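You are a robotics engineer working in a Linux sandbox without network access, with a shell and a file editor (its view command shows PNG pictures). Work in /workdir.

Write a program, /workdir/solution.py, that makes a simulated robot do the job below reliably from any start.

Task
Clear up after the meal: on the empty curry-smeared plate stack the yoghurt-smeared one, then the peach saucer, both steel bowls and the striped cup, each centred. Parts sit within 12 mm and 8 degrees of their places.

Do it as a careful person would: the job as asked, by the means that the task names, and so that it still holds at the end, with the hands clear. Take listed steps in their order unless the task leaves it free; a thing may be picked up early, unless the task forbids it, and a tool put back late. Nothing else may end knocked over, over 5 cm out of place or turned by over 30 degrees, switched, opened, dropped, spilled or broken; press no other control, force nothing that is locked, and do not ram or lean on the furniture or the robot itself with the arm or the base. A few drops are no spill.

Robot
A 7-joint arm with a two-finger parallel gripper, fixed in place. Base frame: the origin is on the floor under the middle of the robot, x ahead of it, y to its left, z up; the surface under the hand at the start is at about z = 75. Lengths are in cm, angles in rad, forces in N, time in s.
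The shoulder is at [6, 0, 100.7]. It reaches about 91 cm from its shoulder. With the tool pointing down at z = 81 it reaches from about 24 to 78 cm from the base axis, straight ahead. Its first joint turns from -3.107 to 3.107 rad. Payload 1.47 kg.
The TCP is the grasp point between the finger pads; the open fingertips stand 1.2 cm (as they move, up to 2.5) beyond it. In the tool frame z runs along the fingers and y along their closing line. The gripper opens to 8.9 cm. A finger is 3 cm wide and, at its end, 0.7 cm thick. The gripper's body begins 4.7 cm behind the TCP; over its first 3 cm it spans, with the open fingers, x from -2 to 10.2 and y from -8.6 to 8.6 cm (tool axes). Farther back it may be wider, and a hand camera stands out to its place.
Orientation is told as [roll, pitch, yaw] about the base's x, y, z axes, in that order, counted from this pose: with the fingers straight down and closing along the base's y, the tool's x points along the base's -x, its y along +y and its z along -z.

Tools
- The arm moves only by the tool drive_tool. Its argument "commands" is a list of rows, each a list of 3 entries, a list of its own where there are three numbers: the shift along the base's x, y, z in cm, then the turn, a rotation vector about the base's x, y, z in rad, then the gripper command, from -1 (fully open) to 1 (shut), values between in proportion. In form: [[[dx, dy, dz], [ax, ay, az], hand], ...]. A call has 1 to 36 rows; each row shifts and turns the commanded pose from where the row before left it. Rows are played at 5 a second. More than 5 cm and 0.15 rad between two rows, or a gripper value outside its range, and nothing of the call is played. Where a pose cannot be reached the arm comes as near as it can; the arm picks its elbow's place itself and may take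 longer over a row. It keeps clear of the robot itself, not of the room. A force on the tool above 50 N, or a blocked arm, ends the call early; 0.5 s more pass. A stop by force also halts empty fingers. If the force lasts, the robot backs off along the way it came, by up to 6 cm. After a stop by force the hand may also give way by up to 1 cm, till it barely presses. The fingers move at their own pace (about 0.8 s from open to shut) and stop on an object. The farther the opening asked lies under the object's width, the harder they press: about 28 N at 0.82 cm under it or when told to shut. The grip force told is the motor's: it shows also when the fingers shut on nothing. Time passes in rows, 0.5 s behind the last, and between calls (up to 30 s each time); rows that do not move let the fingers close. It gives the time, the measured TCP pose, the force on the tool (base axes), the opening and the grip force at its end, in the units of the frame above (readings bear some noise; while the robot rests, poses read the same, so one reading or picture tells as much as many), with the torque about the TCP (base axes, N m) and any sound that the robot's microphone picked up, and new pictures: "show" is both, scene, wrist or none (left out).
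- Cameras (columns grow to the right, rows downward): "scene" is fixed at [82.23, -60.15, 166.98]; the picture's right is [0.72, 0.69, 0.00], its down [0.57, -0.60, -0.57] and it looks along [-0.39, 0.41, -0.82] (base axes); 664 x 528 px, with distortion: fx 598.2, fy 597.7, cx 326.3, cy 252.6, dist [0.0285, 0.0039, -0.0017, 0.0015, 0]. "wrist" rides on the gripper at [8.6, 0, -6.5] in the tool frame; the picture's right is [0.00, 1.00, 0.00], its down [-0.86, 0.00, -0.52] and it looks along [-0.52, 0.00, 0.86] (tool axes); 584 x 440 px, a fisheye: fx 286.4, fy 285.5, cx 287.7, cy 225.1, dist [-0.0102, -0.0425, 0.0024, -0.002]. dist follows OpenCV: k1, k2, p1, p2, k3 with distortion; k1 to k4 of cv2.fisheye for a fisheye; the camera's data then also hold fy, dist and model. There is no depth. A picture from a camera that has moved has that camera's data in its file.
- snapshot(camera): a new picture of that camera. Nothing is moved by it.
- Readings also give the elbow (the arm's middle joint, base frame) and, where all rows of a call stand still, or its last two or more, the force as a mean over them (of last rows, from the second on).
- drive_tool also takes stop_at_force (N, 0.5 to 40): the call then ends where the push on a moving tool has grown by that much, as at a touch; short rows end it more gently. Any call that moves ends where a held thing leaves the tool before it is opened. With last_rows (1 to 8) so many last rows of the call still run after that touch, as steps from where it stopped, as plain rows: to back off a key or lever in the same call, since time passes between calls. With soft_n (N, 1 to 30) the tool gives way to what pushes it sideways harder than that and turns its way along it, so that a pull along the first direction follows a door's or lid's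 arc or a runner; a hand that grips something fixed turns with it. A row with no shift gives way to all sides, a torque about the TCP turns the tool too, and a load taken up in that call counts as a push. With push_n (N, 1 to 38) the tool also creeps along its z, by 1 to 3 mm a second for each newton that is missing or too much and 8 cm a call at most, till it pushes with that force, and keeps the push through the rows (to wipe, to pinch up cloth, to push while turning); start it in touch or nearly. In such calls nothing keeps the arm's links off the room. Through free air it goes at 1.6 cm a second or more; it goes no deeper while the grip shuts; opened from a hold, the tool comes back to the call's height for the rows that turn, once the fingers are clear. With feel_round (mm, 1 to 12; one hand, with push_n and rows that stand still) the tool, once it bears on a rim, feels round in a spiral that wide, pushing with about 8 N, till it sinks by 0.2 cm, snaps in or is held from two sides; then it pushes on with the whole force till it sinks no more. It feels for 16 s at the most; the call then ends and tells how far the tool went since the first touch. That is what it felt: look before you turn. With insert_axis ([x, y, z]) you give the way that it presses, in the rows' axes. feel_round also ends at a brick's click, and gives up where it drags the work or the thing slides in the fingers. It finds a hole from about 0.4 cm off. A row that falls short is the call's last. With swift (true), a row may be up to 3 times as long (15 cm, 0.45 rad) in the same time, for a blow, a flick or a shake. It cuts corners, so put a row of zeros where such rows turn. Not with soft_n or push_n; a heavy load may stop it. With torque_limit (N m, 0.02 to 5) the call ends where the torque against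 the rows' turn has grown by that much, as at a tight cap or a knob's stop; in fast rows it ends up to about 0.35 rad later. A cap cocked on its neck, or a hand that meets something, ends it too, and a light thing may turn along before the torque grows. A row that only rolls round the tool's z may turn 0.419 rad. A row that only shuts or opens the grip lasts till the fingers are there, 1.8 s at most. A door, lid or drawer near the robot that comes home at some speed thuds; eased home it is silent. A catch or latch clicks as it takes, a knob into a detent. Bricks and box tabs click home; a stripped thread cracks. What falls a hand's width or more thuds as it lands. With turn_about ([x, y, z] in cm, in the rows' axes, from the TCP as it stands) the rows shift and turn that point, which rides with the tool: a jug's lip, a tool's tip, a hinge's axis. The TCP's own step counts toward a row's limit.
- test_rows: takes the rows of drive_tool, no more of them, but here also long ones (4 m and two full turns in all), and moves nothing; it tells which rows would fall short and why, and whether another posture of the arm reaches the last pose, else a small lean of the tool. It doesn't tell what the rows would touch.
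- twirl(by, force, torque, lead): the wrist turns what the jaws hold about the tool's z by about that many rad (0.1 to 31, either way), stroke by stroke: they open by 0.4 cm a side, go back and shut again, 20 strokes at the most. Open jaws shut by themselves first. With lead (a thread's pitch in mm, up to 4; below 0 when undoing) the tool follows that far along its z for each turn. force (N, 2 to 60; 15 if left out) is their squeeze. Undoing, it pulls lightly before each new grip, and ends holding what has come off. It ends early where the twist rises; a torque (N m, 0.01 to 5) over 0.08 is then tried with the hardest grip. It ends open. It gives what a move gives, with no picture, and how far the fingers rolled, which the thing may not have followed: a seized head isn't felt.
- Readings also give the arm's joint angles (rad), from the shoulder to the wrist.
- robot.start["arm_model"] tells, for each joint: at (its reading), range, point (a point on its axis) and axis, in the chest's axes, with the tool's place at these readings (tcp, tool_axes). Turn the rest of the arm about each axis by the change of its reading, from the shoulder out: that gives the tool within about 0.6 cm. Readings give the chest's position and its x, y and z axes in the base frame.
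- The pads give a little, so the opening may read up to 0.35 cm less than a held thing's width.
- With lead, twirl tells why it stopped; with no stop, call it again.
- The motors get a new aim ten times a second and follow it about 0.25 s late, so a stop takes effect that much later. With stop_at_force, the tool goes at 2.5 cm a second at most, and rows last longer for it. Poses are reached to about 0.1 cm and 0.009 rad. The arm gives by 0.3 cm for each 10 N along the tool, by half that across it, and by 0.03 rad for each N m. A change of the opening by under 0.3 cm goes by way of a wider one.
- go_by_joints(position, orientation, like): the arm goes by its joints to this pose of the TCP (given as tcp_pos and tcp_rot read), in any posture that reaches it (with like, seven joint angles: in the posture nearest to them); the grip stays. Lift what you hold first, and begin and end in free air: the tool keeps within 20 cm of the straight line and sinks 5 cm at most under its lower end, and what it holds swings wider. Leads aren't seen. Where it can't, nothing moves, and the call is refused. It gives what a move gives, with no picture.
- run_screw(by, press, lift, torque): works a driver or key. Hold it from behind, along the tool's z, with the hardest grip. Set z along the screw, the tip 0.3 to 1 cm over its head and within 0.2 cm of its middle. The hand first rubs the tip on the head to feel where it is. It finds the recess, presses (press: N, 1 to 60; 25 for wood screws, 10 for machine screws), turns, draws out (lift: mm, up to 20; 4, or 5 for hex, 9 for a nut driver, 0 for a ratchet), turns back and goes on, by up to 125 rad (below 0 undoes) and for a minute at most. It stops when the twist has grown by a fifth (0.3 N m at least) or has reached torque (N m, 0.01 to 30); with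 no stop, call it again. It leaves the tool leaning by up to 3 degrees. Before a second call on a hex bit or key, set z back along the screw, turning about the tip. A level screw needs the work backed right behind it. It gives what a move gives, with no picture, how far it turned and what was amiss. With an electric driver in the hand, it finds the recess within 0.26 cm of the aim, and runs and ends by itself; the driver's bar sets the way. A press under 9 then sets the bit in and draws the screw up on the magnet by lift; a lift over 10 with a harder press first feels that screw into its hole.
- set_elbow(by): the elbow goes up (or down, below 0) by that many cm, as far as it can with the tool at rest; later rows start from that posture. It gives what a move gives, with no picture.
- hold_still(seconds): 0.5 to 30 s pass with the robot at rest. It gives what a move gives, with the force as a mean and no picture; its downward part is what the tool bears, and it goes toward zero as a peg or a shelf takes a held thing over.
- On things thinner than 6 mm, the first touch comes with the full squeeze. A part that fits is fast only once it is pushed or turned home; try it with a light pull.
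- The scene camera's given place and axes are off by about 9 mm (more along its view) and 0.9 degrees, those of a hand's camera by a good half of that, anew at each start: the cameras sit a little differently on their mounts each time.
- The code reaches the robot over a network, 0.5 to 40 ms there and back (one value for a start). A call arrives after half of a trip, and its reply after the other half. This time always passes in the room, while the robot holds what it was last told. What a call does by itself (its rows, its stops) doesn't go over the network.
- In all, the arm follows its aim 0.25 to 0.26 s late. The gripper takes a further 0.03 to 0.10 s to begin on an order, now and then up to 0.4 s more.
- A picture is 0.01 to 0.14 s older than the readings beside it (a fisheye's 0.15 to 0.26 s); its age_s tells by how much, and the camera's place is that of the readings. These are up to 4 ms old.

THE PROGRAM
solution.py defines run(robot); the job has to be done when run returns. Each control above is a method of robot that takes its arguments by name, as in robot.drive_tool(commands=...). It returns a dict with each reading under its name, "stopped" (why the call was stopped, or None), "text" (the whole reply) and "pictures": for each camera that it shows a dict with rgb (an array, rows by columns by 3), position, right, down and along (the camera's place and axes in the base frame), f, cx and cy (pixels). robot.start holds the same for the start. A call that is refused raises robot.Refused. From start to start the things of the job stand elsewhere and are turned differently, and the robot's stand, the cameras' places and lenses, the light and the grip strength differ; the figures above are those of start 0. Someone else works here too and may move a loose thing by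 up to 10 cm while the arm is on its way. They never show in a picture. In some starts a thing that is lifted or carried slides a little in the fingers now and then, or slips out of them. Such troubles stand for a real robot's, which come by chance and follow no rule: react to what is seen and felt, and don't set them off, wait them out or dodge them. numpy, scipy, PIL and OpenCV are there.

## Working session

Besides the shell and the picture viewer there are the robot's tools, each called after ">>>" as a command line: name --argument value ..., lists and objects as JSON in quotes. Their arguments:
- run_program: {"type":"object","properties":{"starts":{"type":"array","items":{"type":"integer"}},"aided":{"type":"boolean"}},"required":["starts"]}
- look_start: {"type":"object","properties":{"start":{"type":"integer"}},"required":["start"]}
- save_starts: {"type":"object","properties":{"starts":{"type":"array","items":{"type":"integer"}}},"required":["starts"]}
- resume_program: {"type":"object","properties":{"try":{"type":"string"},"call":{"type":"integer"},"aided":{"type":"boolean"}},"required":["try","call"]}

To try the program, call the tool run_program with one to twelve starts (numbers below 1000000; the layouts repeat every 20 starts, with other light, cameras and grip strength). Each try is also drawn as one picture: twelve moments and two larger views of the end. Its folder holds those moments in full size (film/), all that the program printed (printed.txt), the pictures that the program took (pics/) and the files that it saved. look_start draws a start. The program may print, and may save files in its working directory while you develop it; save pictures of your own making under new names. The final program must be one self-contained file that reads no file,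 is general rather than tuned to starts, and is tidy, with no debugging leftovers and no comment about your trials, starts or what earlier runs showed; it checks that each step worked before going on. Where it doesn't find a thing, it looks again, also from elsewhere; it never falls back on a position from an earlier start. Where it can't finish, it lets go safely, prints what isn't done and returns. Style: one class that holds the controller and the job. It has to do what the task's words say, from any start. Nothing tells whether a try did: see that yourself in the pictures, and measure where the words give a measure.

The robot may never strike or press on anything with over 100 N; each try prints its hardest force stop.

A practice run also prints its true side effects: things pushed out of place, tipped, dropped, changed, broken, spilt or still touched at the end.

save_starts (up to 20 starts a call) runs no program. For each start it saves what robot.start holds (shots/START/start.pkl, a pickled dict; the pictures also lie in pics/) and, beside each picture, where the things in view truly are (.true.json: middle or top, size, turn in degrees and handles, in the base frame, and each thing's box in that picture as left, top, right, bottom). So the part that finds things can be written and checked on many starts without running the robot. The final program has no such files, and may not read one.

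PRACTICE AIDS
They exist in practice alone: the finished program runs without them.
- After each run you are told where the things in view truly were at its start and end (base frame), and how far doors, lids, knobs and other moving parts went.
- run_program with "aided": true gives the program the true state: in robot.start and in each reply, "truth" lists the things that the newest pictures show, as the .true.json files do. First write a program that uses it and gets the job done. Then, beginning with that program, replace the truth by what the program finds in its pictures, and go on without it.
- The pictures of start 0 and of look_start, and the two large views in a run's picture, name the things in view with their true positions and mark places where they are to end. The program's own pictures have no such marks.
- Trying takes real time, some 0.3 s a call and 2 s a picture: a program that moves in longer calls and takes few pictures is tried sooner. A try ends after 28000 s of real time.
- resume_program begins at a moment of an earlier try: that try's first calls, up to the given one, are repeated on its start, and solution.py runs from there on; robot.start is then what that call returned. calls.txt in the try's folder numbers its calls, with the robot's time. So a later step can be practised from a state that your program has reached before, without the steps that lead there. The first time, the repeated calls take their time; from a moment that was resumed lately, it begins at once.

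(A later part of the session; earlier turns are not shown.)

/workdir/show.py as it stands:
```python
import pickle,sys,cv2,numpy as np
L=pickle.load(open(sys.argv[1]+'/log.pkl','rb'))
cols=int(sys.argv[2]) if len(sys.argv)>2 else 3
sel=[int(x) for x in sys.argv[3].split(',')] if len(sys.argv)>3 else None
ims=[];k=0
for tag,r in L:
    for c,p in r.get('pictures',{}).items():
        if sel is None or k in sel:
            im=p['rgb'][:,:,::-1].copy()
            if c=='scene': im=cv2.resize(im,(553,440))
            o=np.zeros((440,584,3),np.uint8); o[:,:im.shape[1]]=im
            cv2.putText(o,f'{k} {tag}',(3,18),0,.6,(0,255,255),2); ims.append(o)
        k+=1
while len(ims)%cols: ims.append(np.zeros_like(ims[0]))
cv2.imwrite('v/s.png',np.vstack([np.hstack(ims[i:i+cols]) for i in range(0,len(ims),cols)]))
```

View /workdir/v/s.png

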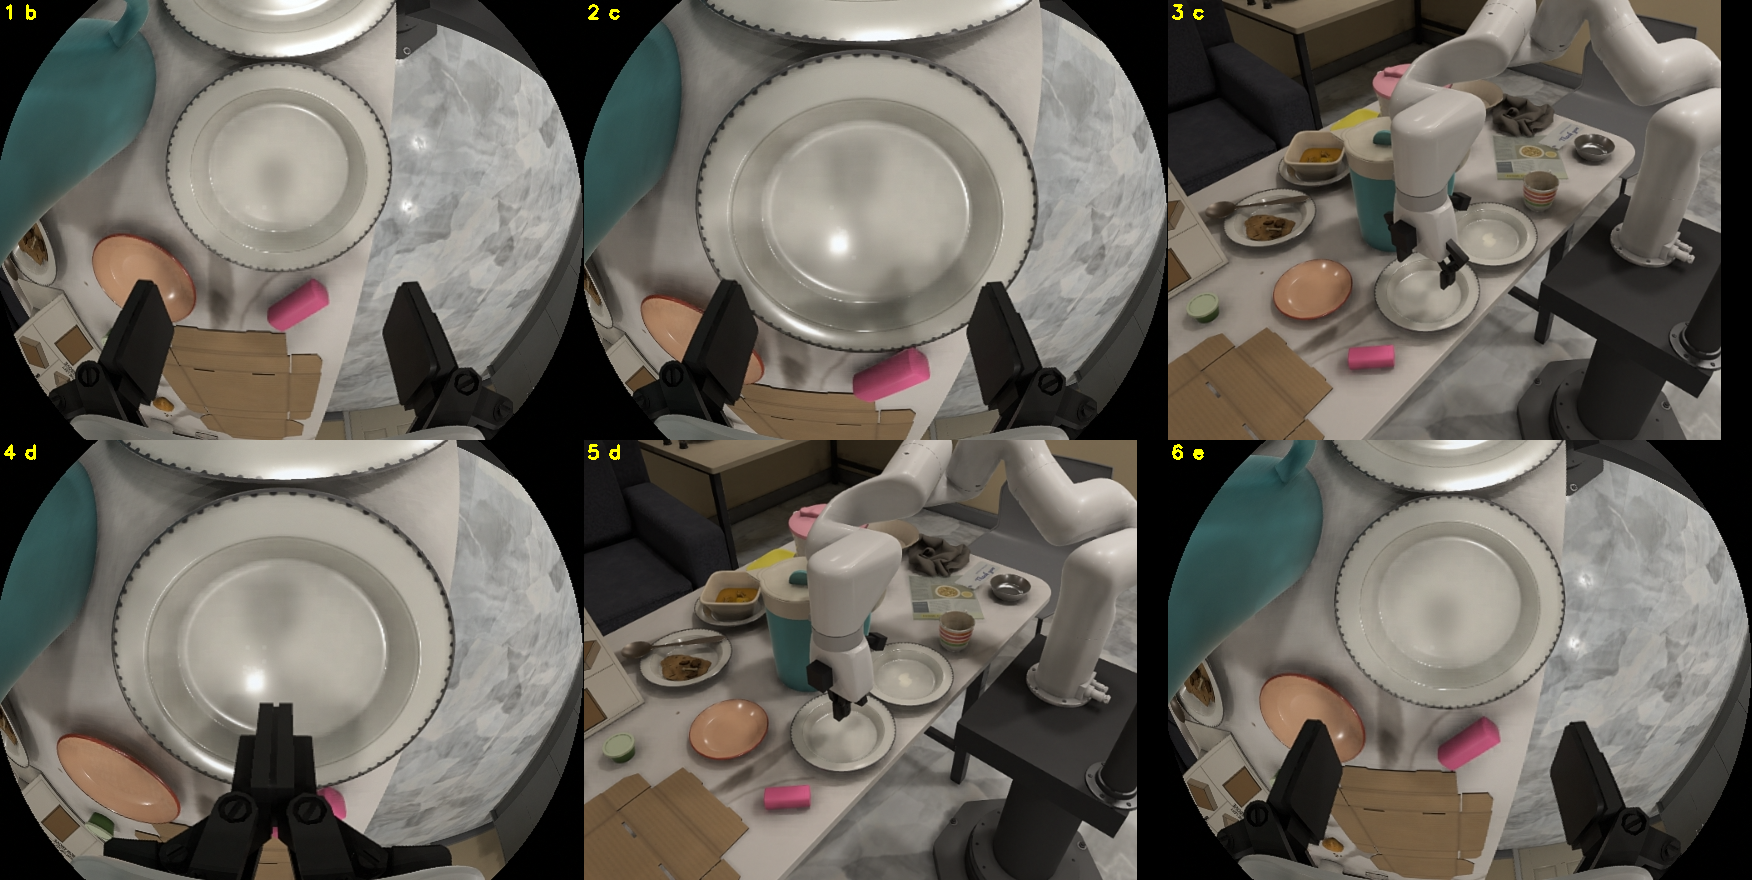

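```bash
cd /workdir; cat > lib.py <<'E'
import numpy as np, cv2, pickle, time
from scipy.spatial.transform import Rotation as Rot
np.set_printoptions(precision=2,suppress=True,linewidth=200)
R0=np.diag([-1.,1,-1])
def rot_of(r): return Rot.from_euler('xyz',r['tcp_rot']).as_matrix()@R0
def Rz(a): return Rot.from_rotvec([0,0,a]).as_matrix()
def Rv(v): return Rot.from_rotvec(v).as_matrix()
def unit(a): return np.array([np.cos(a),np.sin(a),0.])
Z=np.array([0,0,1.])
def lean(phi,tilt,side):
    """tool leaning out toward azimuth phi; closing line radial; side=+1: tool y points outward"""
    u=unit(phi); z=-np.sin(tilt)*u-np.cos(tilt)*Z; y=side*(np.cos(tilt)*u-np.sin(tilt)*Z)
    return np.column_stack([np.cross(y,z),y,z])
def tip(gap):
    y=3.5465-(8.9-gap)/2
    return 1.2+np.sqrt(5.5**2-y*y)-4.2039
class Arm:
    def __init__(s,start):
        m=start['arm_model']; o=np.array(start['chest position'])
        s.at=np.array(m['at']); s.lo,s.hi=np.array(m['range']).T
        s.pt=np.array(m['point'])+o; s.ax=np.array(m['axis']); s.ax/=np.linalg.norm(s.ax,axis=1)[:,None]
        s.tcp=np.array(m['tcp'])+o; s.R=np.array(m['tool_axes']).T
    def fk(s,q):
        Rs=Rot.from_rotvec(s.ax*(q-s.at)[:,None]).as_matrix()
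        R=np.eye(3); t=np.zeros(3); P=[];A=[]
        for i in range(7):
            P.append(R@s.pt[i]+t); A.append(R@s.ax[i])
            t=t+R@(s.pt[i]-Rs[i]@s.pt[i]); R=R@Rs[i]
        return R@s.tcp+t,R@s.R,np.array(P),np.array(A)
    def ik(s,p,R,q,it=60,pull=.3):
        q=np.array(q,float)
        for k in range(it):
            pp,RR,P,A=s.fk(q)
            e=np.r_[(p-pp)/30,Rot.from_matrix(R@RR.T).as_rotvec()]
            J=np.vstack([np.cross(A,pp-P).T/30,A.T])
            Ji=J.T@np.linalg.inv(J@J.T+1e-3*np.eye(6))
            n=np.zeros(7); n[2]=-q[2]*pull*(k<it-8)
            dq=Ji@e+n-Ji@(J@n)
            q+=dq*min(1,.4/(abs(dq).max()+1e-9))
            q[6]=(q[6]+np.pi)%(2*np.pi)-np.pi
            q[:6]=np.clip(q[:6],s.lo[:6],s.hi[:6])
        return q,np.linalg.norm(e)
    def solve(s,p,R):
        az=np.arctan2(p[1],p[0]-6)
        return s.ik(np.array(p,float),R,[az,0,0,1.5,0,1.3,0])
class Dev:
    def __init__(s,robot):
        s.robot=robot; s.r=robot.start; s.grip=-1.; s.log=[]; s.truth=robot.start.get('truth'); s.n=0
        s.cp,s.cR=s.p,s.R; s.arm=Arm(robot.start); s.T={}
        s.note(s.truth)
    def note(s,tr):
        if not tr: return
        s.truth=tr
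        for n in set(t['name'] for t in tr): s.T[n]=[t for t in tr if t['name']==n]
    @property
    def p(s): return np.array(s.r['tcp_pos'],float)
    @property
    def R(s): return rot_of(s.r)
    def keep(s,r,tag=''):
        if 'tcp_pos' in r: s.r=r
        s.note(r.get('truth'))
        s.log.append((tag,dict(r)))
        if r['stopped']: s.cp,s.cR=s.p,s.R
        return r
    def say(s,tag):
        r=s.r
        print(tag,'t',r['time_s'],'p',s.p,'e',s.p-s.cp,'F',r['contact_force'],'T',r['wrist_torque'],'gap',r['finger_gap'],r['finger_force'],'stop',(r['stopped'] or '')[:50],'q',np.array(r['joint angles']))
    def go(s,p,R=None,step=4.,turn=.14,gap=None,tag='',rest=0,**k):
        R=s.cR if R is None else R; p=np.array(p,float)
        d=p-s.cp; v=Rot.from_matrix(R@s.cR.T).as_rotvec()
        n=max(1,int(np.ceil(max(np.linalg.norm(d)/step,np.linalg.norm(v)/turn))))
        g0=s.grip
        if gap is not None: s.grip=float(np.clip(1-2*gap/8.9,-1,1))
        rows=[[(d/n).tolist(),(v/n).tolist(),float(g0+(s.grip-g0)*(i+1)/n)] for i in range(n)]+[[[0,0,0],[0,0,0],s.grip]]*rest
        s.cp,s.cR=p,R
        while rows:
            r=s.keep(s.robot.drive_tool(commands=rows[:36],**k),tag); rows=rows[36:]
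            if r['stopped']: break
        return r
    def jump(s,p,R):
        q,e=s.arm.solve(p,R)
        r=s.keep(s.robot.go_by_joints(position=list(map(float,p)),orientation=Rot.from_matrix(R@R0.T).as_euler('xyz').tolist(),like=np.clip(q,s.arm.lo,s.arm.hi).tolist()))
        s.cp,s.cR=np.array(p,float),R
        print('ik',q,round(e,4)); s.say('jump')
    def gap(s,g,n=4,**k):
        s.grip=float(np.clip(1-2*g/8.9,-1,1))
        return s.keep(s.robot.drive_tool(commands=[[[0,0,0],[0,0,0],s.grip]]*n,**k))
    def snap(s,cam,tag=''):
        r=s.robot.snapshot(camera=cam)
        r=dict(r); r['pose']=(s.p,s.R)
        s.note(r.get('truth'))
        s.log.append((tag,r)); return r
    def c(s,name,i=0): return np.array(s.T[name][i]['centre'])
    def tell(s,name):
        for t in s.truth:
            if t['name']==name: print('   ',name,t['centre'],'tilt',t['tilt'],'yaw',t['yaw'],t['foot_top_z'])
    def save(s): pickle.dump(s.log,open('log.pkl','wb'))
E
cat > e2.py <<'E'
def run(robot):
    d=Dev(robot)
    try:
        d.go(d.p+[0,0,10])
        b=min((np.array(t['centre']) for t in d.T['steel bowl']),key=lambda c:c[0]); cup=d.c('striped cup')
        c=d.c('peach saucer')
        R=Rz(np.pi)@R0
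        d.jump([c[0],c[1],115],R)
        d.go([c[0],c[1],86],R,rest=2); d.say('saucer'); d.snap('wrist','saucer'); d.gap(0)
        for x in (0,2,3,3.5,4,4.5,5,5.5,6,6.5):
            d.go([c[0],c[1]+x,81],R)
            d.go([c[0],c[1]+x,76.5],R,step=.25,stop_at_force=1.); print('saucer',np.hypot(*(d.p-c)[:2]).round(2),round(d.p[2]-77.5,2),d.r['contact_force'])
            d.go([d.cp[0],d.cp[1],81],R)
        d.snap('wrist');d.tell('peach saucer')
        d.gap(8.9); d.go([c[0],c[1],115],R)
        c=b
        d.jump([c[0],c[1],115],R)
        d.go([c[0],c[1],86],R,rest=2); d.say('bowl'); d.snap('wrist','bowl'); d.gap(0)
        for x in (0,1.5,2,2.4,2.8,3.2,3.6,4.2):
            d.go([c[0],c[1]+x,82],R)
            d.go([c[0],c[1]+x,76.5],R,step=.25,stop_at_force=1.); print('bowl',np.hypot(*(d.p-c)[:2]).round(2),round(d.p[2]-77.5,2),d.r['contact_force'])
            d.go([d.cp[0],d.cp[1],82],R)
        d.snap('wrist');d.tell('steel bowl')
        d.gap(8.9); d.go([c[0],c[1],100],R)
        # side views: camera low, looking level
        def look(eye,at):
            al=np.array(at,float)-eye; al/=np.linalg.norm(al); ri=np.cross(al,Z); ri/=np.linalg.norm(ri); dn=np.cross(al,ri)
            C=np.array([[0,1,0],[-.856,0,-.517],[-.517,0,.856]]).T
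            R=np.column_stack([ri,dn,al])@C.T
            return np.array(eye)-R@[8.6,0,-6.5],R
        for eye,at in (([42,-8,86],[28,4,76]),([40,-12,86],[28,-22,76])):
            p,R=look(np.array(eye,float),at); print(p,R[:,2])
            d.jump(p+[0,0,22],R); d.go(p+[0,0,1.5],R,rest=2,stop_at_force=5); d.say('side'); d.snap('wrist','side'); d.snap('scene','side'); d.go(p+[0,0,22],R)
    finally:
        d.save()
E
cat lib.py e2.py > solution.py; python3 - <<'E'
import sys; sys.path.insert(0,'/workdir')
from lib import *
a=Arm(pickle.load(open('/workdir/shots/10/start.pkl','rb')))
def look(eye,at):
    al=np.array(at,float)-eye; al/=np.linalg.norm(al); ri=np.cross(al,Z); ri/=np.linalg.norm(ri); dn=np.cross(al,ri)
    C=np.array([[0,1,0],[-.856,0,-.517],[-.517,0,.856]]).T
    R=np.column_stack([ri,dn,al])@C.T
    return np.array(eye)-R@[8.6,0,-6.5],R
for eye,at in (([42,-8,86],[28,4,76]),([40,-12,86],[28,-22,76]),([46,-2,86],[28,0,76])):
    p,R=look(np.array(eye,float),at); q,e=a.solve(p,R); print(p,R[:,2],q,e,a.fk(q)[2][4])
for phi in (110,135,160,180,220):
  for side in (1,-1):
    R=lean(np.radians(phi),np.radians(52),side); p=np.array([29.6,19.5,77.5])+8.5*unit(np.radians(phi)); q,e=a.solve(p,R); print(phi,side,q,round(e,3),a.fk(q)[2][4])
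E
```

```text
[36.77 -3.51 77.71] [-0.76  0.65  0.05] [-0.4   1.11 -0.    1.48  0.36  2.14 -2.95] 9.99611677694537e-16 [ 54.82 -20.86  84.03]
[ 35.18 -16.02  77.23] [-0.77 -0.64 -0.03] [ 0.02  0.93  0.    1.82 -0.7   1.85  2.89] 7.603277095802378e-16 [52.8   1.08 85.25]
[39.21 -1.25 77.66] [-0.99  0.11  0.04] [-0.07  1.26  0.    1.15  0.05  2.34 -3.11] 5.783506798988693e-16 [63.99 -4.27 84.29]
110 1 [ 1.26  0.5   0.    2.1  -0.52  1.36 -1.9 ] 0.0 [19.26 40.76 98.36]
110 -1 [ 1.26  0.5   0.    2.1  -0.52  1.36  1.24] 0.0 [19.27 40.77 98.36]
135 1 [ 1.42  0.32  0.    2.42 -0.76  1.18 -1.92] 0.0 [11.13 34.33 98.33]
135 -1 [ 1.42  0.32  0.    2.42 -0.76  1.18  1.22] 0.0 [11.14 34.34 98.33]
160 1 [-0.12 -0.59  1.81  2.83 -0.43  0.61 -2.34] 0.0 [ 4.67 22.93 96.99]
160 -1 [ 1.54  0.11  0.    2.75 -1.07  1.02  1.26] 0.0 [ 6.73 25.37 98.4 ]
180 1 [ 1.54 -0.08  0.02  3.02 -1.42  0.92 -1.84] 0.0 [ 6.17 17.5  98.47]
180 -1 [ 1.56 -0.08  0.    3.01 -1.42  0.92  1.31] 0.0 [ 6.16 17.52 98.47]
220 1 [ 3.05 -0.65  2.4   3.16  2.25  1.86 -1.9 ] 0.823 [ 9.5  -8.72 91.16]
220 -1 [ 0.6  -0.81  1.79  3.16  3.05  0.29  2.68] 0.782 [ 0.6  10.97 95.23]
```

```bash
cd /workdir; python3 - <<'E'
s=open('e2.py').read()
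i=s.index('        # side views'); j=s.index('    finally')
s=s[:i]+'''        R=Rv([0,.35,0])@R0@Rv([0,0,np.pi])
        d.go([36,-6,100],Rz(np.pi)@R0)
        d.go([34,-8,100],Rv([0,.4,0])@Rz(np.pi)@R0)
        d.go([34,-8,100],Rz(np.pi)@R0)
        d.go([cup[0],cup[1],92],Rz(np.pi)@R0,rest=2); d.snap('wrist','cup')
        d.go([cup[0]-8,cup[1],92],Rz(np.pi)@R0,rest=2); d.snap('wrist','cup')
        d.go([cup[0]-6,cup[1]-12,92],Rz(np.pi)@R0)
        d.go([cup[0]-6,cup[1]-12,81],Rz(np.pi)@R0,rest=2,gap=2); d.snap('wrist','cup')
        d.go([cup[0]-6,cup[1]-12,92],Rz(np.pi)@R0)
        d.go([cup[0]+11,cup[1]-4,92],Rz(np.pi)@R0)
        d.go([cup[0]+11,cup[1]-4,79],Rz(np.pi)@R0,rest=2); d.snap('wrist','cup'); d.snap('scene','cup');d.tell('striped cup')
'''+s[j:]
open('e2.py','w').write(s)
E
cat lib.py e2.py > solution.py
```

```text
(no output)
```

>>> run_program --starts '[10]' --aided true

```text
start 10: the program crashed; ended at 1 s after 2 calls; force stops 0; side effects: none; picture: runs/003_start10/film.png
truly, at the start (base frame, cm): curry plate middle [29.6, 38.3, 76.4], turned -50.0 degrees; yoghurt plate middle [29.6, 19.5, 76.4], turned -15.0 degrees; peach saucer middle [45.7, 50.8, 76.1], turned -92.0 degrees; steel bowl middle [28.4, -21.9, 76.5], turned -91.0 degrees; steel bowl middle [57.4, -2.8, 76.5], turned -88.0 degrees; striped cup middle [28.4, 2.6, 78.4], turned -80.0 degrees; jug lid middle [55.1, 13.0, 99.7], turned 2.0 degrees; jug lid middle [48.2, 29.8, 97.0], turned 28.0 degrees; water jug middle [52.9, 12.9, 86.9], turned 2.0 degrees; water jug middle [46.0, 28.6, 85.9], turned 28.0 degrees; paper scrap middle [32.5, -4.7, 75.1], its own corners [[32.8, -1.4, 75.0], [29.2, -5.5, 75.0], [32.3, -8.1, 75.0], [35.8,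 -3.9, 75.0]], 100% lying open; newspaper sheet middle [40.3, -11.1, 75.1], its own corners [[40.1, 1.8, 75.1], [27.6, -8.8, 75.2], [40.5, -24.0, 75.0], [53.0, -13.4, 75.3]], 100% lying open; plastic wrapper middle [38.6, -25.0, 75.2], its own corners [[35.5, -18.1, 75.5], [35.7, -32.0, 75.2], [41.7, -31.9, 75.0], [41.4, -18.0, 75.2]], 100% lying open; potato piece middle [72.7, 25.3, 77.7], turned -128.0 degrees
truly, at the end (base frame, cm): curry plate middle [29.6, 38.3, 76.4], turned -50.0 degrees; yoghurt plate middle [29.6, 19.5, 76.4], turned -15.0 degrees; peach saucer middle [45.7, 50.8, 76.1], turned -92.0 degrees; steel bowl middle [28.4, -21.9, 76.5], turned -91.0 degrees; steel bowl middle [57.4, -2.8, 76.5], turned -88.0 degrees; striped cup middle [28.4, 2.6, 78.4], turned -80.0 degrees; jug lid middle [55.1, 13.0, 99.7], turned 2.0 degrees; jug lid middle [48.2, 29.8, 97.0], turned 28.0 degrees; water jug middle [52.9, 12.9, 86.9], turned 2.0 degrees; water jug middle [46.0, 28.6, 85.9], turned 28.0 degrees; paper scrap middle [32.5, -4.7, 75.1], its own corners [[32.8, -1.4, 75.0], [29.2, -5.5, 75.0], [32.3, -8.1, 75.0], [35.8, -3.9, 75.0]], 100% lying open; newspaper sheet middle [40.3, -11.1, 75.1], its own corners [[40.1, 1.8, 75.1], [27.6, -8.8, 75.2], [40.5, -24.0, 75.0], [53.0, -13.4, 75.3]], 100% lying open
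Traceback (most recent call last):
  File "solution.py", line 105, in run
    d.jump([c[0],c[1],115],R)
    ~~~~~~^^^^^^^^^^^^^^^^^^^
  File "solution.py", line 82, in jump
    r=s.keep(s.robot.go_by_joints(position=list(map(float,p)),orientation=Rot.from_matrix(R@R0.T).as_euler('xyz').tolist(),like=np.clip(q,s.arm.lo,s.arm.hi).tolist()))
             ~~~~~~~~~~~~~~~~~~~~^^^^^^^^^^^^^^^^^^^^^^^^^^^^^^^^^^^^^^^^^^^^^^^^^^^^^^^^^^^^^^^^^^^^^^^^^^^^^^^^^^^^^^^^^^^^^^^^^^^^^^^^^^^^^^^^^^^^^^^^^^^^^^^^^^^^^
Refused: it found no way there; nothing moved
```

```bash
cd /workdir; python3 - <<'E'
s=open('lib.py').read()
i=s.index('    def jump'); j=s.index('    def gap(')
s=s[:i]+'''    def jump(s,p,R):
        q,e=s.arm.solve(p,R); q0=np.array(s.r['joint angles']); p=np.array(p,float)
        N=200; P=[];RR=[]
        for t in np.linspace(0,1,N):
            pp,r,_,_=s.arm.fk(q0+(q-q0)*t); P.append(s.cp+(p-s.cp)*t); RR.append(r)
        RR[-1]=R
        rows=[];lp,lR=s.cp,s.cR
        for i in range(1,N):
            if i==N-1 or np.linalg.norm(P[i+1]-lp)>4.5 or Rot.from_matrix(RR[i+1]@lR.T).magnitude()>.14:
                rows.append([(P[i]-lp).tolist(),Rot.from_matrix(RR[i]@lR.T).as_rotvec().tolist(),s.grip]); lp,lR=P[i],RR[i]
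        s.cp,s.cR=p,R
        while rows:
            r=s.keep(s.robot.drive_tool(commands=rows[:36])); rows=rows[36:]
            if r['stopped']: break
        print('ik',q,round(e,4)); s.say('jump')
'''+s[j:]
open('lib.py','w').write(s)
E
cat lib.py e2.py > solution.py
```

```text
(no output)
```

>>> run_program --starts '[10]' --aided true

```text
start 10: the program ran to its end; ended at 118 s after 84 calls; force stops 1, the hardest at 50 N; side effects: none; picture: runs/004_start10/film.png
truly, at the start (base frame, cm): curry plate middle [29.6, 38.3, 76.4], turned -50.0 degrees; yoghurt plate middle [29.6, 19.5, 76.4], turned -15.0 degrees; peach saucer middle [45.7, 50.8, 76.1], turned -92.0 degrees; steel bowl middle [28.4, -21.9, 76.5], turned -91.0 degrees; steel bowl middle [57.4, -2.8, 76.5], turned -88.0 degrees; striped cup middle [28.4, 2.6, 78.4], turned -80.0 degrees; jug lid middle [55.1, 13.0, 99.7], turned 2.0 degrees; jug lid middle [48.2, 29.8, 97.0], turned 28.0 degrees; water jug middle [52.9, 12.9, 86.9], turned 2.0 degrees; water jug middle [46.0, 28.6, 85.9], turned 28.0 degrees; paper scrap middle [32.5, -4.7, 75.1], its own corners [[32.8, -1.4, 75.0], [29.2, -5.5, 75.0], [32.3, -8.1, 75.0], [35.8, -3.9, 75.0]], 100% lying open; newspaper sheet middle [40.3, -11.1, 75.1], its own corners [[40.1, 1.8, 75.1], [27.6, -8.8, 75.2], [40.5, -24.0, 75.0], [53.0, -13.4, 75.3]], 100% lying open; plastic wrapper middle [38.6, -25.0, 75.2], its own corners [[35.5, -18.1, 75.5], [35.7, -32.0, 75.2], [41.7, -31.9, 75.0], [41.4, -18.0, 75.2]], 100% lying open; potato piece middle [72.7, 25.3, 77.7], turned -128.0 degrees
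truly, at the end (base frame, cm): curry plate middle [29.6, 38.3, 76.4], turned -50.0 degrees; yoghurt plate middle [29.6, 19.5, 76.4], turned -15.0 degrees; peach saucer middle [45.7, 51.2, 76.1], turned -93.0 degrees; steel bowl middle [29.1, -16.3, 76.5], turned -77.0 degrees; steel bowl middle [57.4, -2.8, 76.5], turned -88.0 degrees; striped cup middle [28.4, 2.6, 78.4], turned -80.0 degrees; paper scrap middle [32.5, -4.7, 75.1], its own corners [[32.8, -1.4, 75.0], [29.2, -5.5, 75.0], [32.3, -8.1, 75.0], [35.8, -3.9, 75.0]], 100% lying open; newspaper sheet middle [40.3, -11.1, 75.1], its own corners [[40.1, 1.8, 75.1], [27.6, -8.8, 75.2], [40.5, -24.0, 75.0], [53.0, -13.4, 75.3]], 100% lying open; water jug middle [52.9, 12.9, 86.9], turned 2.0 degrees; plastic wrapper middle [38.6, -25.0, 75.2], its own corners [[35.5, -18.1, 75.5], [35.7, -32.0, 75.2], [41.7, -31.9, 75.0], [41.4, -18.0, 75.2]], 100% lying open; bread cloth middle [50.9, -25.6, 76.1], its own corners [[52.6, -18.7, 75.2], [43.7, -19.8, 75.6], [53.5, -33.1, 70.5], [56.4, -18.9, 75.8]], 31% lying open; jug lid middle [55.1, 13.0, 99.7], turned 2.0 degrees; water jug middle [46.0, 28.6, 85.9], turned 28.0 degrees; bread bowl middle [67.0, -21.5, 77.3], turned -90.0 degrees; jug lid middle [48.2, 29.8, 97.0], turned 28.0 degrees; potato piece middle [72.7, 25.3, 77.7], turned -128.0 degrees
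truly, parts that move: pizza box inner wall turns from 90 (shut) to 0 (open) degrees: -0 at the start, -0 to -0 on the way, -0 at the end; pizza box wall top turns from 90 (shut) to 0 (open) degrees: -0 at the start, -0 to -0 on the way, -0 at the end; pizza box right front ear turns from 90 (shut) to 0 (open) degrees: -0 at the start, -0 to -0 on the way, -0 at the end; pizza box front wall turns from 90 (shut) to 0 (open) degrees: -0 at the start, -0 to -0 on the way, -0 at the end
ik [ 0.91  0.99 -0.    0.02  0.    2.08  0.91] 0.1152
jump t 6.4 p [ 45.31  47.31 114.71] e [-0.39 -3.49 -0.29] F [0.3, -0.6, -0.5] T [-0.01, 0.02, 0.02] gap 8.88 0.0 stop  q [ 0.96  0.8  -0.29  0.35  0.16  1.94  0.59]
saucer t 9.2 p [45.24 47.17 85.74] e [-0.46 -3.63 -0.26] F [0.2, -0.1, -0.2] T [0.01, 0.01, -0.01] gap 8.88 0.0 stop  q [ 1.1   0.56 -0.25  1.63  0.09  0.91  0.59]
saucer 3.51 0.78 [0.2, 0.9, 0.2]
saucer 2.11 0.43 [-0.6, -1.0, 0.8]
saucer 2.97 0.41 [0.4, -0.2, 0.4]
saucer 3.41 0.44 [-0.6, -0.2, 0.2]
saucer 4.07 0.85 [-0.1, -0.2, 1.2]
saucer 4.48 1.06 [-0.2, -0.6, -0.8]
saucer 5.0 1.37 [-0.8, -0.3, -0.5]
saucer 5.57 1.65 [-0.1, -1.5, 0.2]
saucer 6.01 1.93 [0.0, 0.0, 1.5]
saucer 6.39 2.06 [-0.8, 0.3, -0.1]
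    peach saucer [45.7, 51.2, 76.1] tilt 0 yaw -93.0 [75.0, 77.2]
ik [-0.77 -0.51 -0.    1.99 -0.    1.66 -0.77] 0.0
jump t 67.0 p [ 27.97 -20.06 104.71] e [ -0.43   1.84 -10.29] F [-0.7, 0.8, -0.3] T [0.0, 0.0, 0.0] gap 8.83 0.0 stop  q [ 0.42 -0.98 -0.73  2.32 -0.58  1.65 -0.09]
bowl t 69.5 p [ 28.14 -20.25  76.33] e [-0.26  1.65 -9.67] F [1.2, -2.2, 7.7] T [-0.41, 0.0, 0.03] gap 9.01 3.6 stop  q [ 0.62 -0.76 -1.57  2.76 -1.22  0.83  0.1 ]
bowl 1.38 0.45 [-1.8, 0.2, 11.0]
bowl 1.54 3.13 [-1.3, -0.1, 0.4]
bowl 2.0 3.13 [-0.2, 0.5, 0.2]
bowl 2.39 3.14 [-0.3, 0.6, 0.2]
bowl 2.82 3.15 [-0.6, -0.9, 0.3]
bowl 3.19 3.17 [0.9, -0.1, 0.2]
bowl 3.62 3.13 [-0.2, 0.1, -0.9]
bowl 4.26 3.11 [-0.9, 0.0, -0.4]
    steel bowl [28.2, -19.5, 79.9] tilt 62 yaw -67.0 [74.2, 85.5]
    steel bowl [57.4, -2.8, 76.5] tilt 0 yaw -88.0 [75.0, 78.0]
    striped cup [28.4, 2.6, 78.4] tilt 0 yaw -80.0 [75.0, 81.8]
```

```bash
cd /workdir; python3 show.py runs/004_start10 3 0,4,5,6,7,8; python3 - <<'E'
import pickle
L=pickle.load(open('/workdir/runs/004_start10/log.pkl','rb'))
print(L[1][1]['text']); print(L[1][1].keys())
for t,r in L:
    if r['stopped'] and 'as much as' not in r['stopped']: print(r['stopped'])
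E
```

```text
time_s: 6.4
tcp_pos: [45.31, 47.31, 114.71]
tcp_rot: [0.016, 0.086, -2.896]
contact_force: [0.3, -0.6, -0.5]
wrist_torque: [-0.01, 0.02, 0.02]
finger_gap: 8.88
finger_force: 0.0
joint angles: [0.965, 0.799, -0.286, 0.347, 0.159, 1.944, 0.588]
elbow: [21.13, 19.25, 117.6]
out of reach, approached as far as the arm can: row 23 (row 23: the arm is stretched; short by 1.3 cm and 0.087 rad)
joints allow a turn about the tool's z of: [2.443, -3.665]
chest position: [0.01, 0.0, 100.71]
chest axes: [[1.0, 0.0, -0.0001], [0.0, 1.0, 0.0], [0.0001, 0.0, 1.0]]
dict_keys(['stopped', 'text', 'time_s', 'tcp_pos', 'tcp_rot', 'contact_force', 'wrist_torque', 'finger_gap', 'finger_force', 'joint angles', 'elbow', 'out of reach, approached as far as the arm can', "joints allow a turn about the tool's z of", 'chest position', 'chest axes', 'truth', 'pictures'])
stopped in row 1: the force on the tool passed its limit at 50 N (the readings are from after the stop); the commanded pose is now the measured one
stopped in row 2: the held thing left the tool; the commanded pose is now the measured one
```

View /workdir/v/s.png

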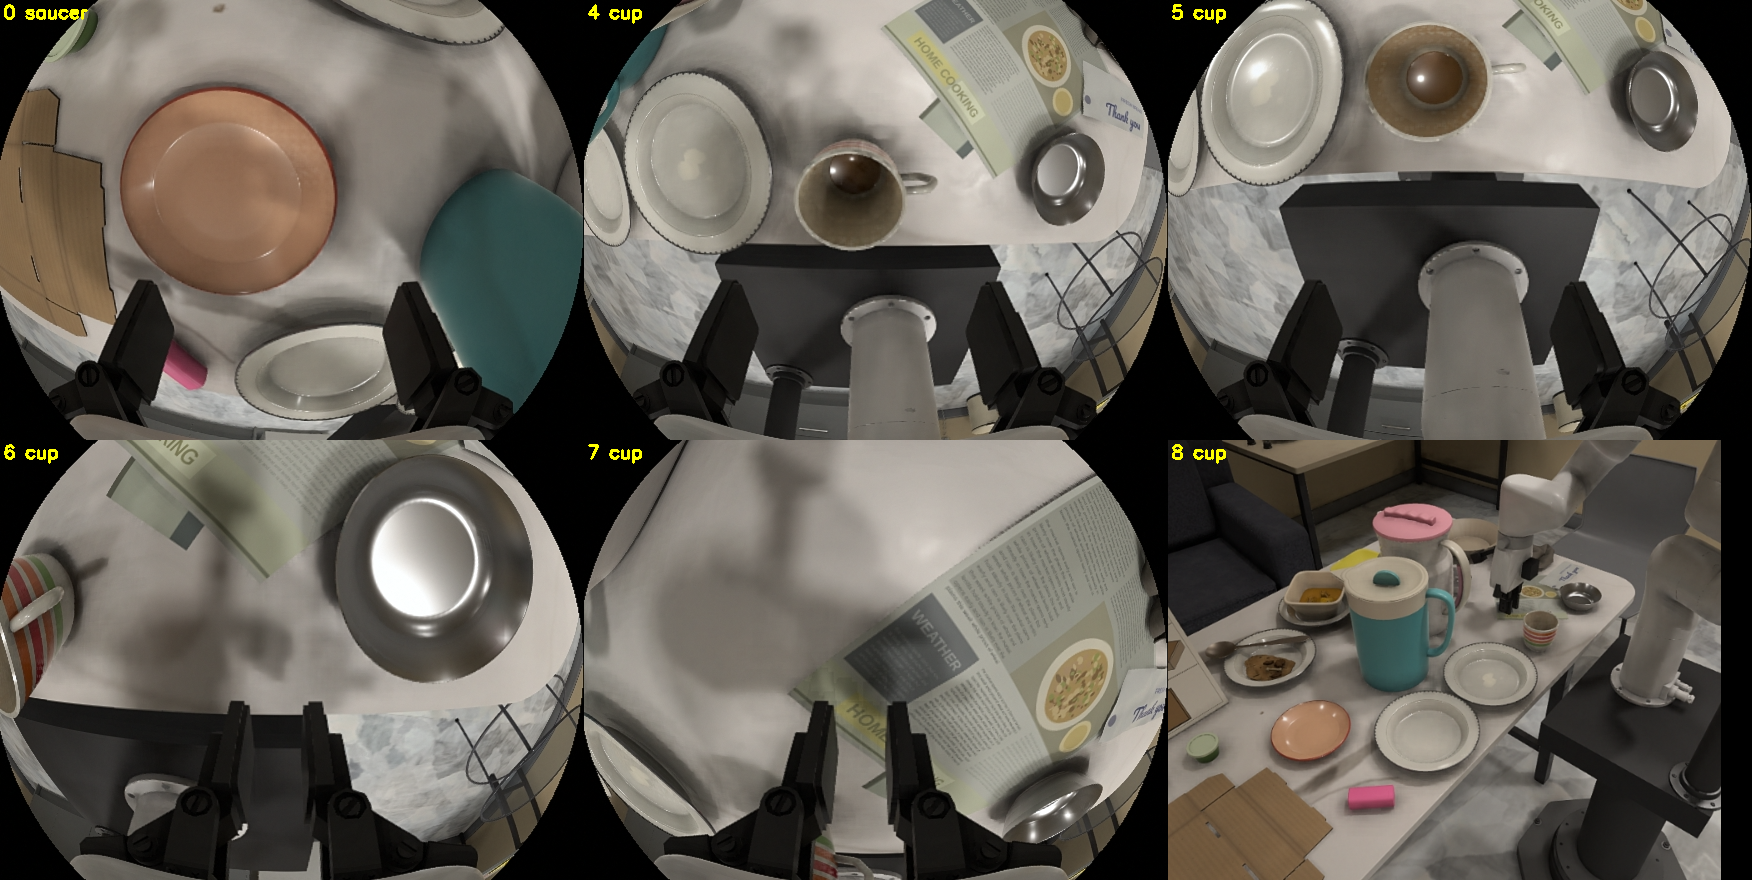

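```bash
cd /workdir; python3 - <<'E'
s=open('lib.py').read()
s=s.replace("        if r['stopped']: s.cp,s.cR=s.p,s.R\n","        if r['stopped'] or any('reach' in k for k in r): \n            s.cp,s.cR=s.p,s.R\n            if not r['stopped']: print('SHORT',[v for k,v in r.items() if 'reach' in k])\n")
s=s.replace("""        s.cp,s.cR=p,R
        while rows:
            r=s.keep(s.robot.drive_tool(commands=rows[:36],**k),tag); rows=rows[36:]
            if r['stopped']: break""","""        s.cp,s.cR=p,R
        while rows:
            r=s.keep(s.robot.drive_tool(commands=rows[:36],**k),tag); rows=rows[36:]
            if s.cp is not p: break""")
s+='''
def pinch(c,phi,t,side,r,z,g):
    R=lean(phi,t,side); u=unit(phi); n=side*R[:,1]
    return np.array([c[0],c[1],75.])+r*u+z*Z-n*g/2-R[:,2]*tip(g),R
rad=np.radians
'''
open('lib.py','w').write(s)
E
cat > e3.py <<'E'
def run(robot):
    d=Dev(robot)
    try:
        Y=d.c('yoghurt plate'); C=d.c('curry plate')
        d.go([33,5,106])
        d.jump([36,-3,100],lean(rad(-80),rad(50),-1)); d.gap(2)
        for t,g in ((50,2),(58,2),(66,2),(74,2),(58,3.5),(58,1)):
            R=lean(rad(-80),rad(t),-1)
            d.go([38,-5,85],R,gap=g); d.go([38,-5,75.5],R,step=.4,stop_at_force=2); d.say(f'tilt {t} {g}')
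            print('   tip-only would be',round(tip(g)*np.cos(rad(t))+(g/2+.7)*np.sin(rad(t)),2))
            d.go([38,-5,85],R)
        d.go([33,5,105])
        phi,t,side=rad(125),rad(54),1
        p,R=pinch(Y,phi,t,side,7.0,.8,2.)
        d.jump(p-4*R[:,2]+[0,0,22],R)
        d.go(p-4*R[:,2],R,gap=2.,rest=1); d.say('pre'); d.snap('wrist','pre')
        d.go(p,R,step=.5,stop_at_force=3); d.say('in'); d.snap('wrist','in'); d.snap('scene','in'); d.tell('yoghurt plate')
        d.gap(0); d.say('shut'); d.snap('wrist','shut'); d.tell('yoghurt plate')
        d.go(p+[0,0,1.5],step=.7); d.go(p+[-2,0,3.5],step=1,rest=3); d.say('lift'); d.snap('wrist','lift');d.snap('scene','lift'); d.tell('yoghurt plate')
        p2=p+(C-Y)
        d.go(p2+[-1,0,3.5],step=2,rest=3); d.say('over'); d.snap('wrist','over'); d.tell('yoghurt plate')
        off=d.c('yoghurt plate')-d.p; off[2]=0
        p2=np.r_[(C-off)[:2],p[2]]
        d.go(p2+[0,0,3.5]); d.go(p2,step=.3,stop_at_force=2); d.say('down'); d.snap('wrist','down');d.snap('scene','down'); d.tell('yoghurt plate'); d.tell('curry plate')
        n=side*R[:,1]
        d.go(d.cp-n*.6,gap=2.2,rest=2); d.say('open'); d.snap('wrist','open'); d.tell('yoghurt plate')
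        d.go(d.cp-4*R[:,2],step=.5); d.say('out'); d.snap('wrist','out'); d.tell('yoghurt plate'); d.tell('curry plate')
        d.go(d.cp+[0,0,8]); d.snap('scene','end')
    finally:
        d.save()
E
cat lib.py e3.py > solution.py
```

```text
(no output)
```

>>> run_program --starts '[10]' --aided true

```text
start 10: the program ran to its end; ended at 84 s after 48 calls; force stops 0; side effects: none; picture: runs/005_start10/film.png
truly, at the start (base frame, cm): curry plate middle [29.6, 38.3, 76.4], turned -50.0 degrees; yoghurt plate middle [29.6, 19.5, 76.4], turned -15.0 degrees; peach saucer middle [45.7, 50.8, 76.1], turned -92.0 degrees; steel bowl middle [28.4, -21.9, 76.5], turned -91.0 degrees; steel bowl middle [57.4, -2.8, 76.5], turned -88.0 degrees; striped cup middle [28.4, 2.6, 78.4], turned -80.0 degrees; jug lid middle [55.1, 13.0, 99.7], turned 2.0 degrees; jug lid middle [48.2, 29.8, 97.0], turned 28.0 degrees; water jug middle [52.9, 12.9, 86.9], turned 2.0 degrees; water jug middle [46.0, 28.6, 85.9], turned 28.0 degrees; paper scrap middle [32.5, -4.7, 75.1], its own corners [[32.8, -1.4, 75.0], [29.2, -5.5, 75.0], [32.3, -8.1, 75.0], [35.8, -3.9, 75.0]], 100% lying open; newspaper sheet middle [40.3, -11.1, 75.1], its own corners [[40.1, 1.8, 75.1], [27.6, -8.8, 75.2], [40.5, -24.0, 75.0], [53.0, -13.4, 75.3]], 100% lying open; plastic wrapper middle [38.6, -25.0, 75.2], its own corners [[35.5, -18.1, 75.5], [35.7, -32.0, 75.2], [41.7, -31.9, 75.0], [41.4, -18.0, 75.2]], 100% lying open; potato piece middle [72.7, 25.3, 77.7], turned -128.0 degrees
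truly, at the end (base frame, cm): curry plate middle [29.7, 38.2, 76.4], turned -50.0 degrees; yoghurt plate middle [29.7, 38.3, 77.1], turned -15.0 degrees; peach saucer middle [45.7, 50.8, 76.1], turned -92.0 degrees; steel bowl middle [28.4, -21.9, 76.5], turned -91.0 degrees; steel bowl middle [57.4, -2.8, 76.5], turned -88.0 degrees; striped cup middle [28.4, 2.6, 78.4], turned -80.0 degrees; holder cap middle [25.5, 51.6, 76.4], turned -49.0 degrees; toothpick holder middle [27.9, 53.9, 76.4], turned -46.0 degrees; pizza box inner wall middle [37.5, 63.1, 75.1], turned to -0.0 degrees (shut 90.0, open 0.0); pizza box left front ear middle [25.7, 69.1, 75.1], turned to -0.0 degrees (shut 90.0, open 0.0); pizza box wall top middle [37.5, 66.0, 75.1], turned to -0.0 degrees (shut 90.0, open 0.0); jug lid middle [48.2, 29.8, 97.0], turned 28.0 degrees; water jug middle [46.0, 28.6, 85.9], turned 28.0 degrees; pizza box front wall middle [37.5, 69.0, 75.1], turned to -0.0 degrees (shut 90.0, open 0.0); pizza box right front ear middle [49.3, 69.1, 75.1], turned to -0.0 degrees (shut 90.0, open 0.0); pizza box left side middle [25.7, 81.3, 75.1], turned to 0.0 degrees (shut 90.0, open 0.0)
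truly, parts that move: pizza box inner wall turns from 90 (shut) to 0 (open) degrees: -0 at the start, -0 to -0 on the way, -0 at the end; pizza box wall top turns from 90 (shut) to 0 (open) degrees: -0 at the start, -0 to -0 on the way, -0 at the end; pizza box left front ear turns from 90 (shut) to 0 (open) degrees: -0 at the start, -0 to -0 on the way, -0 at the end; pizza box front wall turns from 90 (shut) to 0 (open) degrees: -0 at the start, -0 to -0 on the way, -0 at the end; pizza box right front ear turns from 90 (shut) to 0 (open) degrees: -0 at the start, -0 to -0 on the way, -0 at the end; pizza box left side turns from 90 (shut) to 0 (open) degrees: 0 at the start, 0 to 0 on the way, 0 at the end
n row 18: the force on the tool changed b q [-0.25  0.48 -0.37  2.22  0.78  1.47  1.8 ]
   tip-only would be 3.37
tilt 58 1 t 50.1 p [37.94 -4.88 77.67] e [0. 0. 0.] F [-1.0, 0.1, 1.1] T [-0.06, 0.0, 0.03] gap 1.0 0.0 stop stopped in row 20: the force on the tool changed b q [-0.24  0.49 -0.36  2.23  0.79  1.44  1.8 ]
   tip-only would be 2.33
ik [ 1.48  0.02  0.    2.   -0.58  1.87 -2.22] 0.0
jump t 64.0 p [ 23.07  28.81 102.61] e [ 0.16 -0.25  0.18] F [0.3, 0.3, 0.9] T [0.01, 0.03, 0.01] gap 1.0 0.0 stop  q [ 0.95  0.01  0.53  2.01 -0.58  1.87 -2.22]
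pre t 66.4 p [23.1 28.9 80.3] e [ 0.19 -0.16 -0.13] F [-0.5, 0.2, 1.0] T [0.04, 0.01, -0.03] gap 2.04 0.1 stop  q [ 1.03  0.43  0.42  2.18 -0.72  1.47 -1.84]
in t 68.6 p [24.99 26.09 78.24] e [ 0.23 -0.32  0.16] F [-1.2, -1.2, 2.4] T [0.13, 0.06, 0.01] gap 2.04 0.0 stop  q [ 0.98  0.42  0.39  2.27 -0.78  1.38 -1.82]
    yoghurt plate [29.9, 19.1, 76.4] tilt 0 yaw -15.0 [75.0, 77.8]
shut t 70.5 p [25.02 26.05 78.36] e [ 0.26 -0.36  0.28] F [-0.4, 0.5, 3.1] T [-0.4, -0.29, 0.05] gap 0.97 27.9 stop  q [ 0.99  0.43  0.39  2.26 -0.78  1.4  -1.82]
    yoghurt plate [30.0, 18.9, 76.6] tilt 2 yaw -15.0 [74.7, 78.5]
lift t 73.4 p [22.87 26.05 81.79] e [ 0.11 -0.36  0.21] F [-0.6, 0.7, -2.8] T [0.13, 0.08, -0.01] gap 0.75 27.9 stop  q [ 0.99  0.32  0.44  2.29 -0.7   1.45 -1.86]
    yoghurt plate [27.7, 19.1, 79.0] tilt 10 yaw -15.0 [75.5, 82.6]
over t 76.7 p [24.03 45.11 81.61] e [ 0.27 -0.1   0.03] F [-0.4, -0.7, -2.2] T [0.15, 0.11, -0.01] gap 0.75 27.5 stop  q [ 1.2   0.85  0.39  1.42 -0.77  1.79 -1.97]
    yoghurt plate [28.9, 38.2, 78.8] tilt 10 yaw -15.0 [75.2, 82.4]
down t 78.8 p [25.01 45.05 81.17] e [0. 0. 0.] F [-0.4, -0.2, -2.6] T [0.12, 0.07, 0.0] gap 0.75 28.2 stop stopped in row 4: the force on the tool changed by q [ 1.19  0.87  0.38  1.42 -0.78  1.78 -1.98]
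    yoghurt plate [29.9, 38.1, 78.4] tilt 10 yaw -15.0 [74.8, 82.0]
    curry plate [29.6, 38.3, 76.4] tilt 0 yaw -50.0 [75.0, 77.8]
open t 80.0 p [25.13 44.73 81.63] e [-0.08 -0.03 -0.03] F [-1.3, 0.5, -1.9] T [0.01, 0.02, -0.01] gap 2.17 0.7 stop  q [ 1.18  0.84  0.38  1.44 -0.78  1.78 -1.98]
    yoghurt plate [29.8, 38.2, 78.3] tilt 10 yaw -15.0 [74.7, 81.8]
out t 82.4 p [23.3  47.3  84.05] e [-0.06 -0.11  0.04] F [-1.1, 0.2, -0.4] T [0.01, 0.02, 0.01] gap 2.17 0.1 stop  q [ 1.25  0.89  0.38  1.28 -0.77  1.88 -2.02]
    yoghurt plate [29.7, 38.3, 77.1] tilt 1 yaw -15.0 [75.5, 78.6]
    curry plate [29.7, 38.2, 76.4] tilt 0 yaw -50.0 [75.0, 77.8]
```

```bash
cd /workdir; grep -A1 '^tilt' runs/005_start10/printed.txt | cut -c1-100; python3 show.py runs/005_start10 3 0,1,2,4,8,9
```

```text
tilt 50 2 t 20.3 p [37.87 -5.01 77.95] e [0. 0. 0.] F [0.5, -0.9, 1.6] T [0.0, -0.04, 0.02] gap 1.95
   tip-only would be 2.91
tilt 58 2 t 26.6 p [38.14 -4.96 77.93] e [0. 0. 0.] F [-0.6, -1.0, -0.1] T [-0.01, -0.05, 0.03] gap 
   tip-only would be 2.76
tilt 66 2 t 32.2 p [37.96 -4.96 78.88] e [0. 0. 0.] F [-0.6, -0.4, 0.9] T [-0.01, 0.0, 0.02] gap 1.9
   tip-only would be 2.57
tilt 74 2 t 37.5 p [38.04 -5.06 79.72] e [0. 0. 0.] F [-0.3, -0.3, 0.9] T [-0.07, -0.01, -0.02] gap 
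   tip-only would be 2.32
tilt 58 3.5 t 43.5 p [37.97 -5.01 78.56] e [0. 0. 0.] F [0.5, -0.5, 1.3] T [0.02, -0.01, 0.03] gap 3
   tip-only would be 3.37
tilt 58 1 t 50.1 p [37.94 -4.88 77.67] e [0. 0. 0.] F [-1.0, 0.1, 1.1] T [-0.06, 0.0, 0.03] gap 1.0 
   tip-only would be 2.33
```

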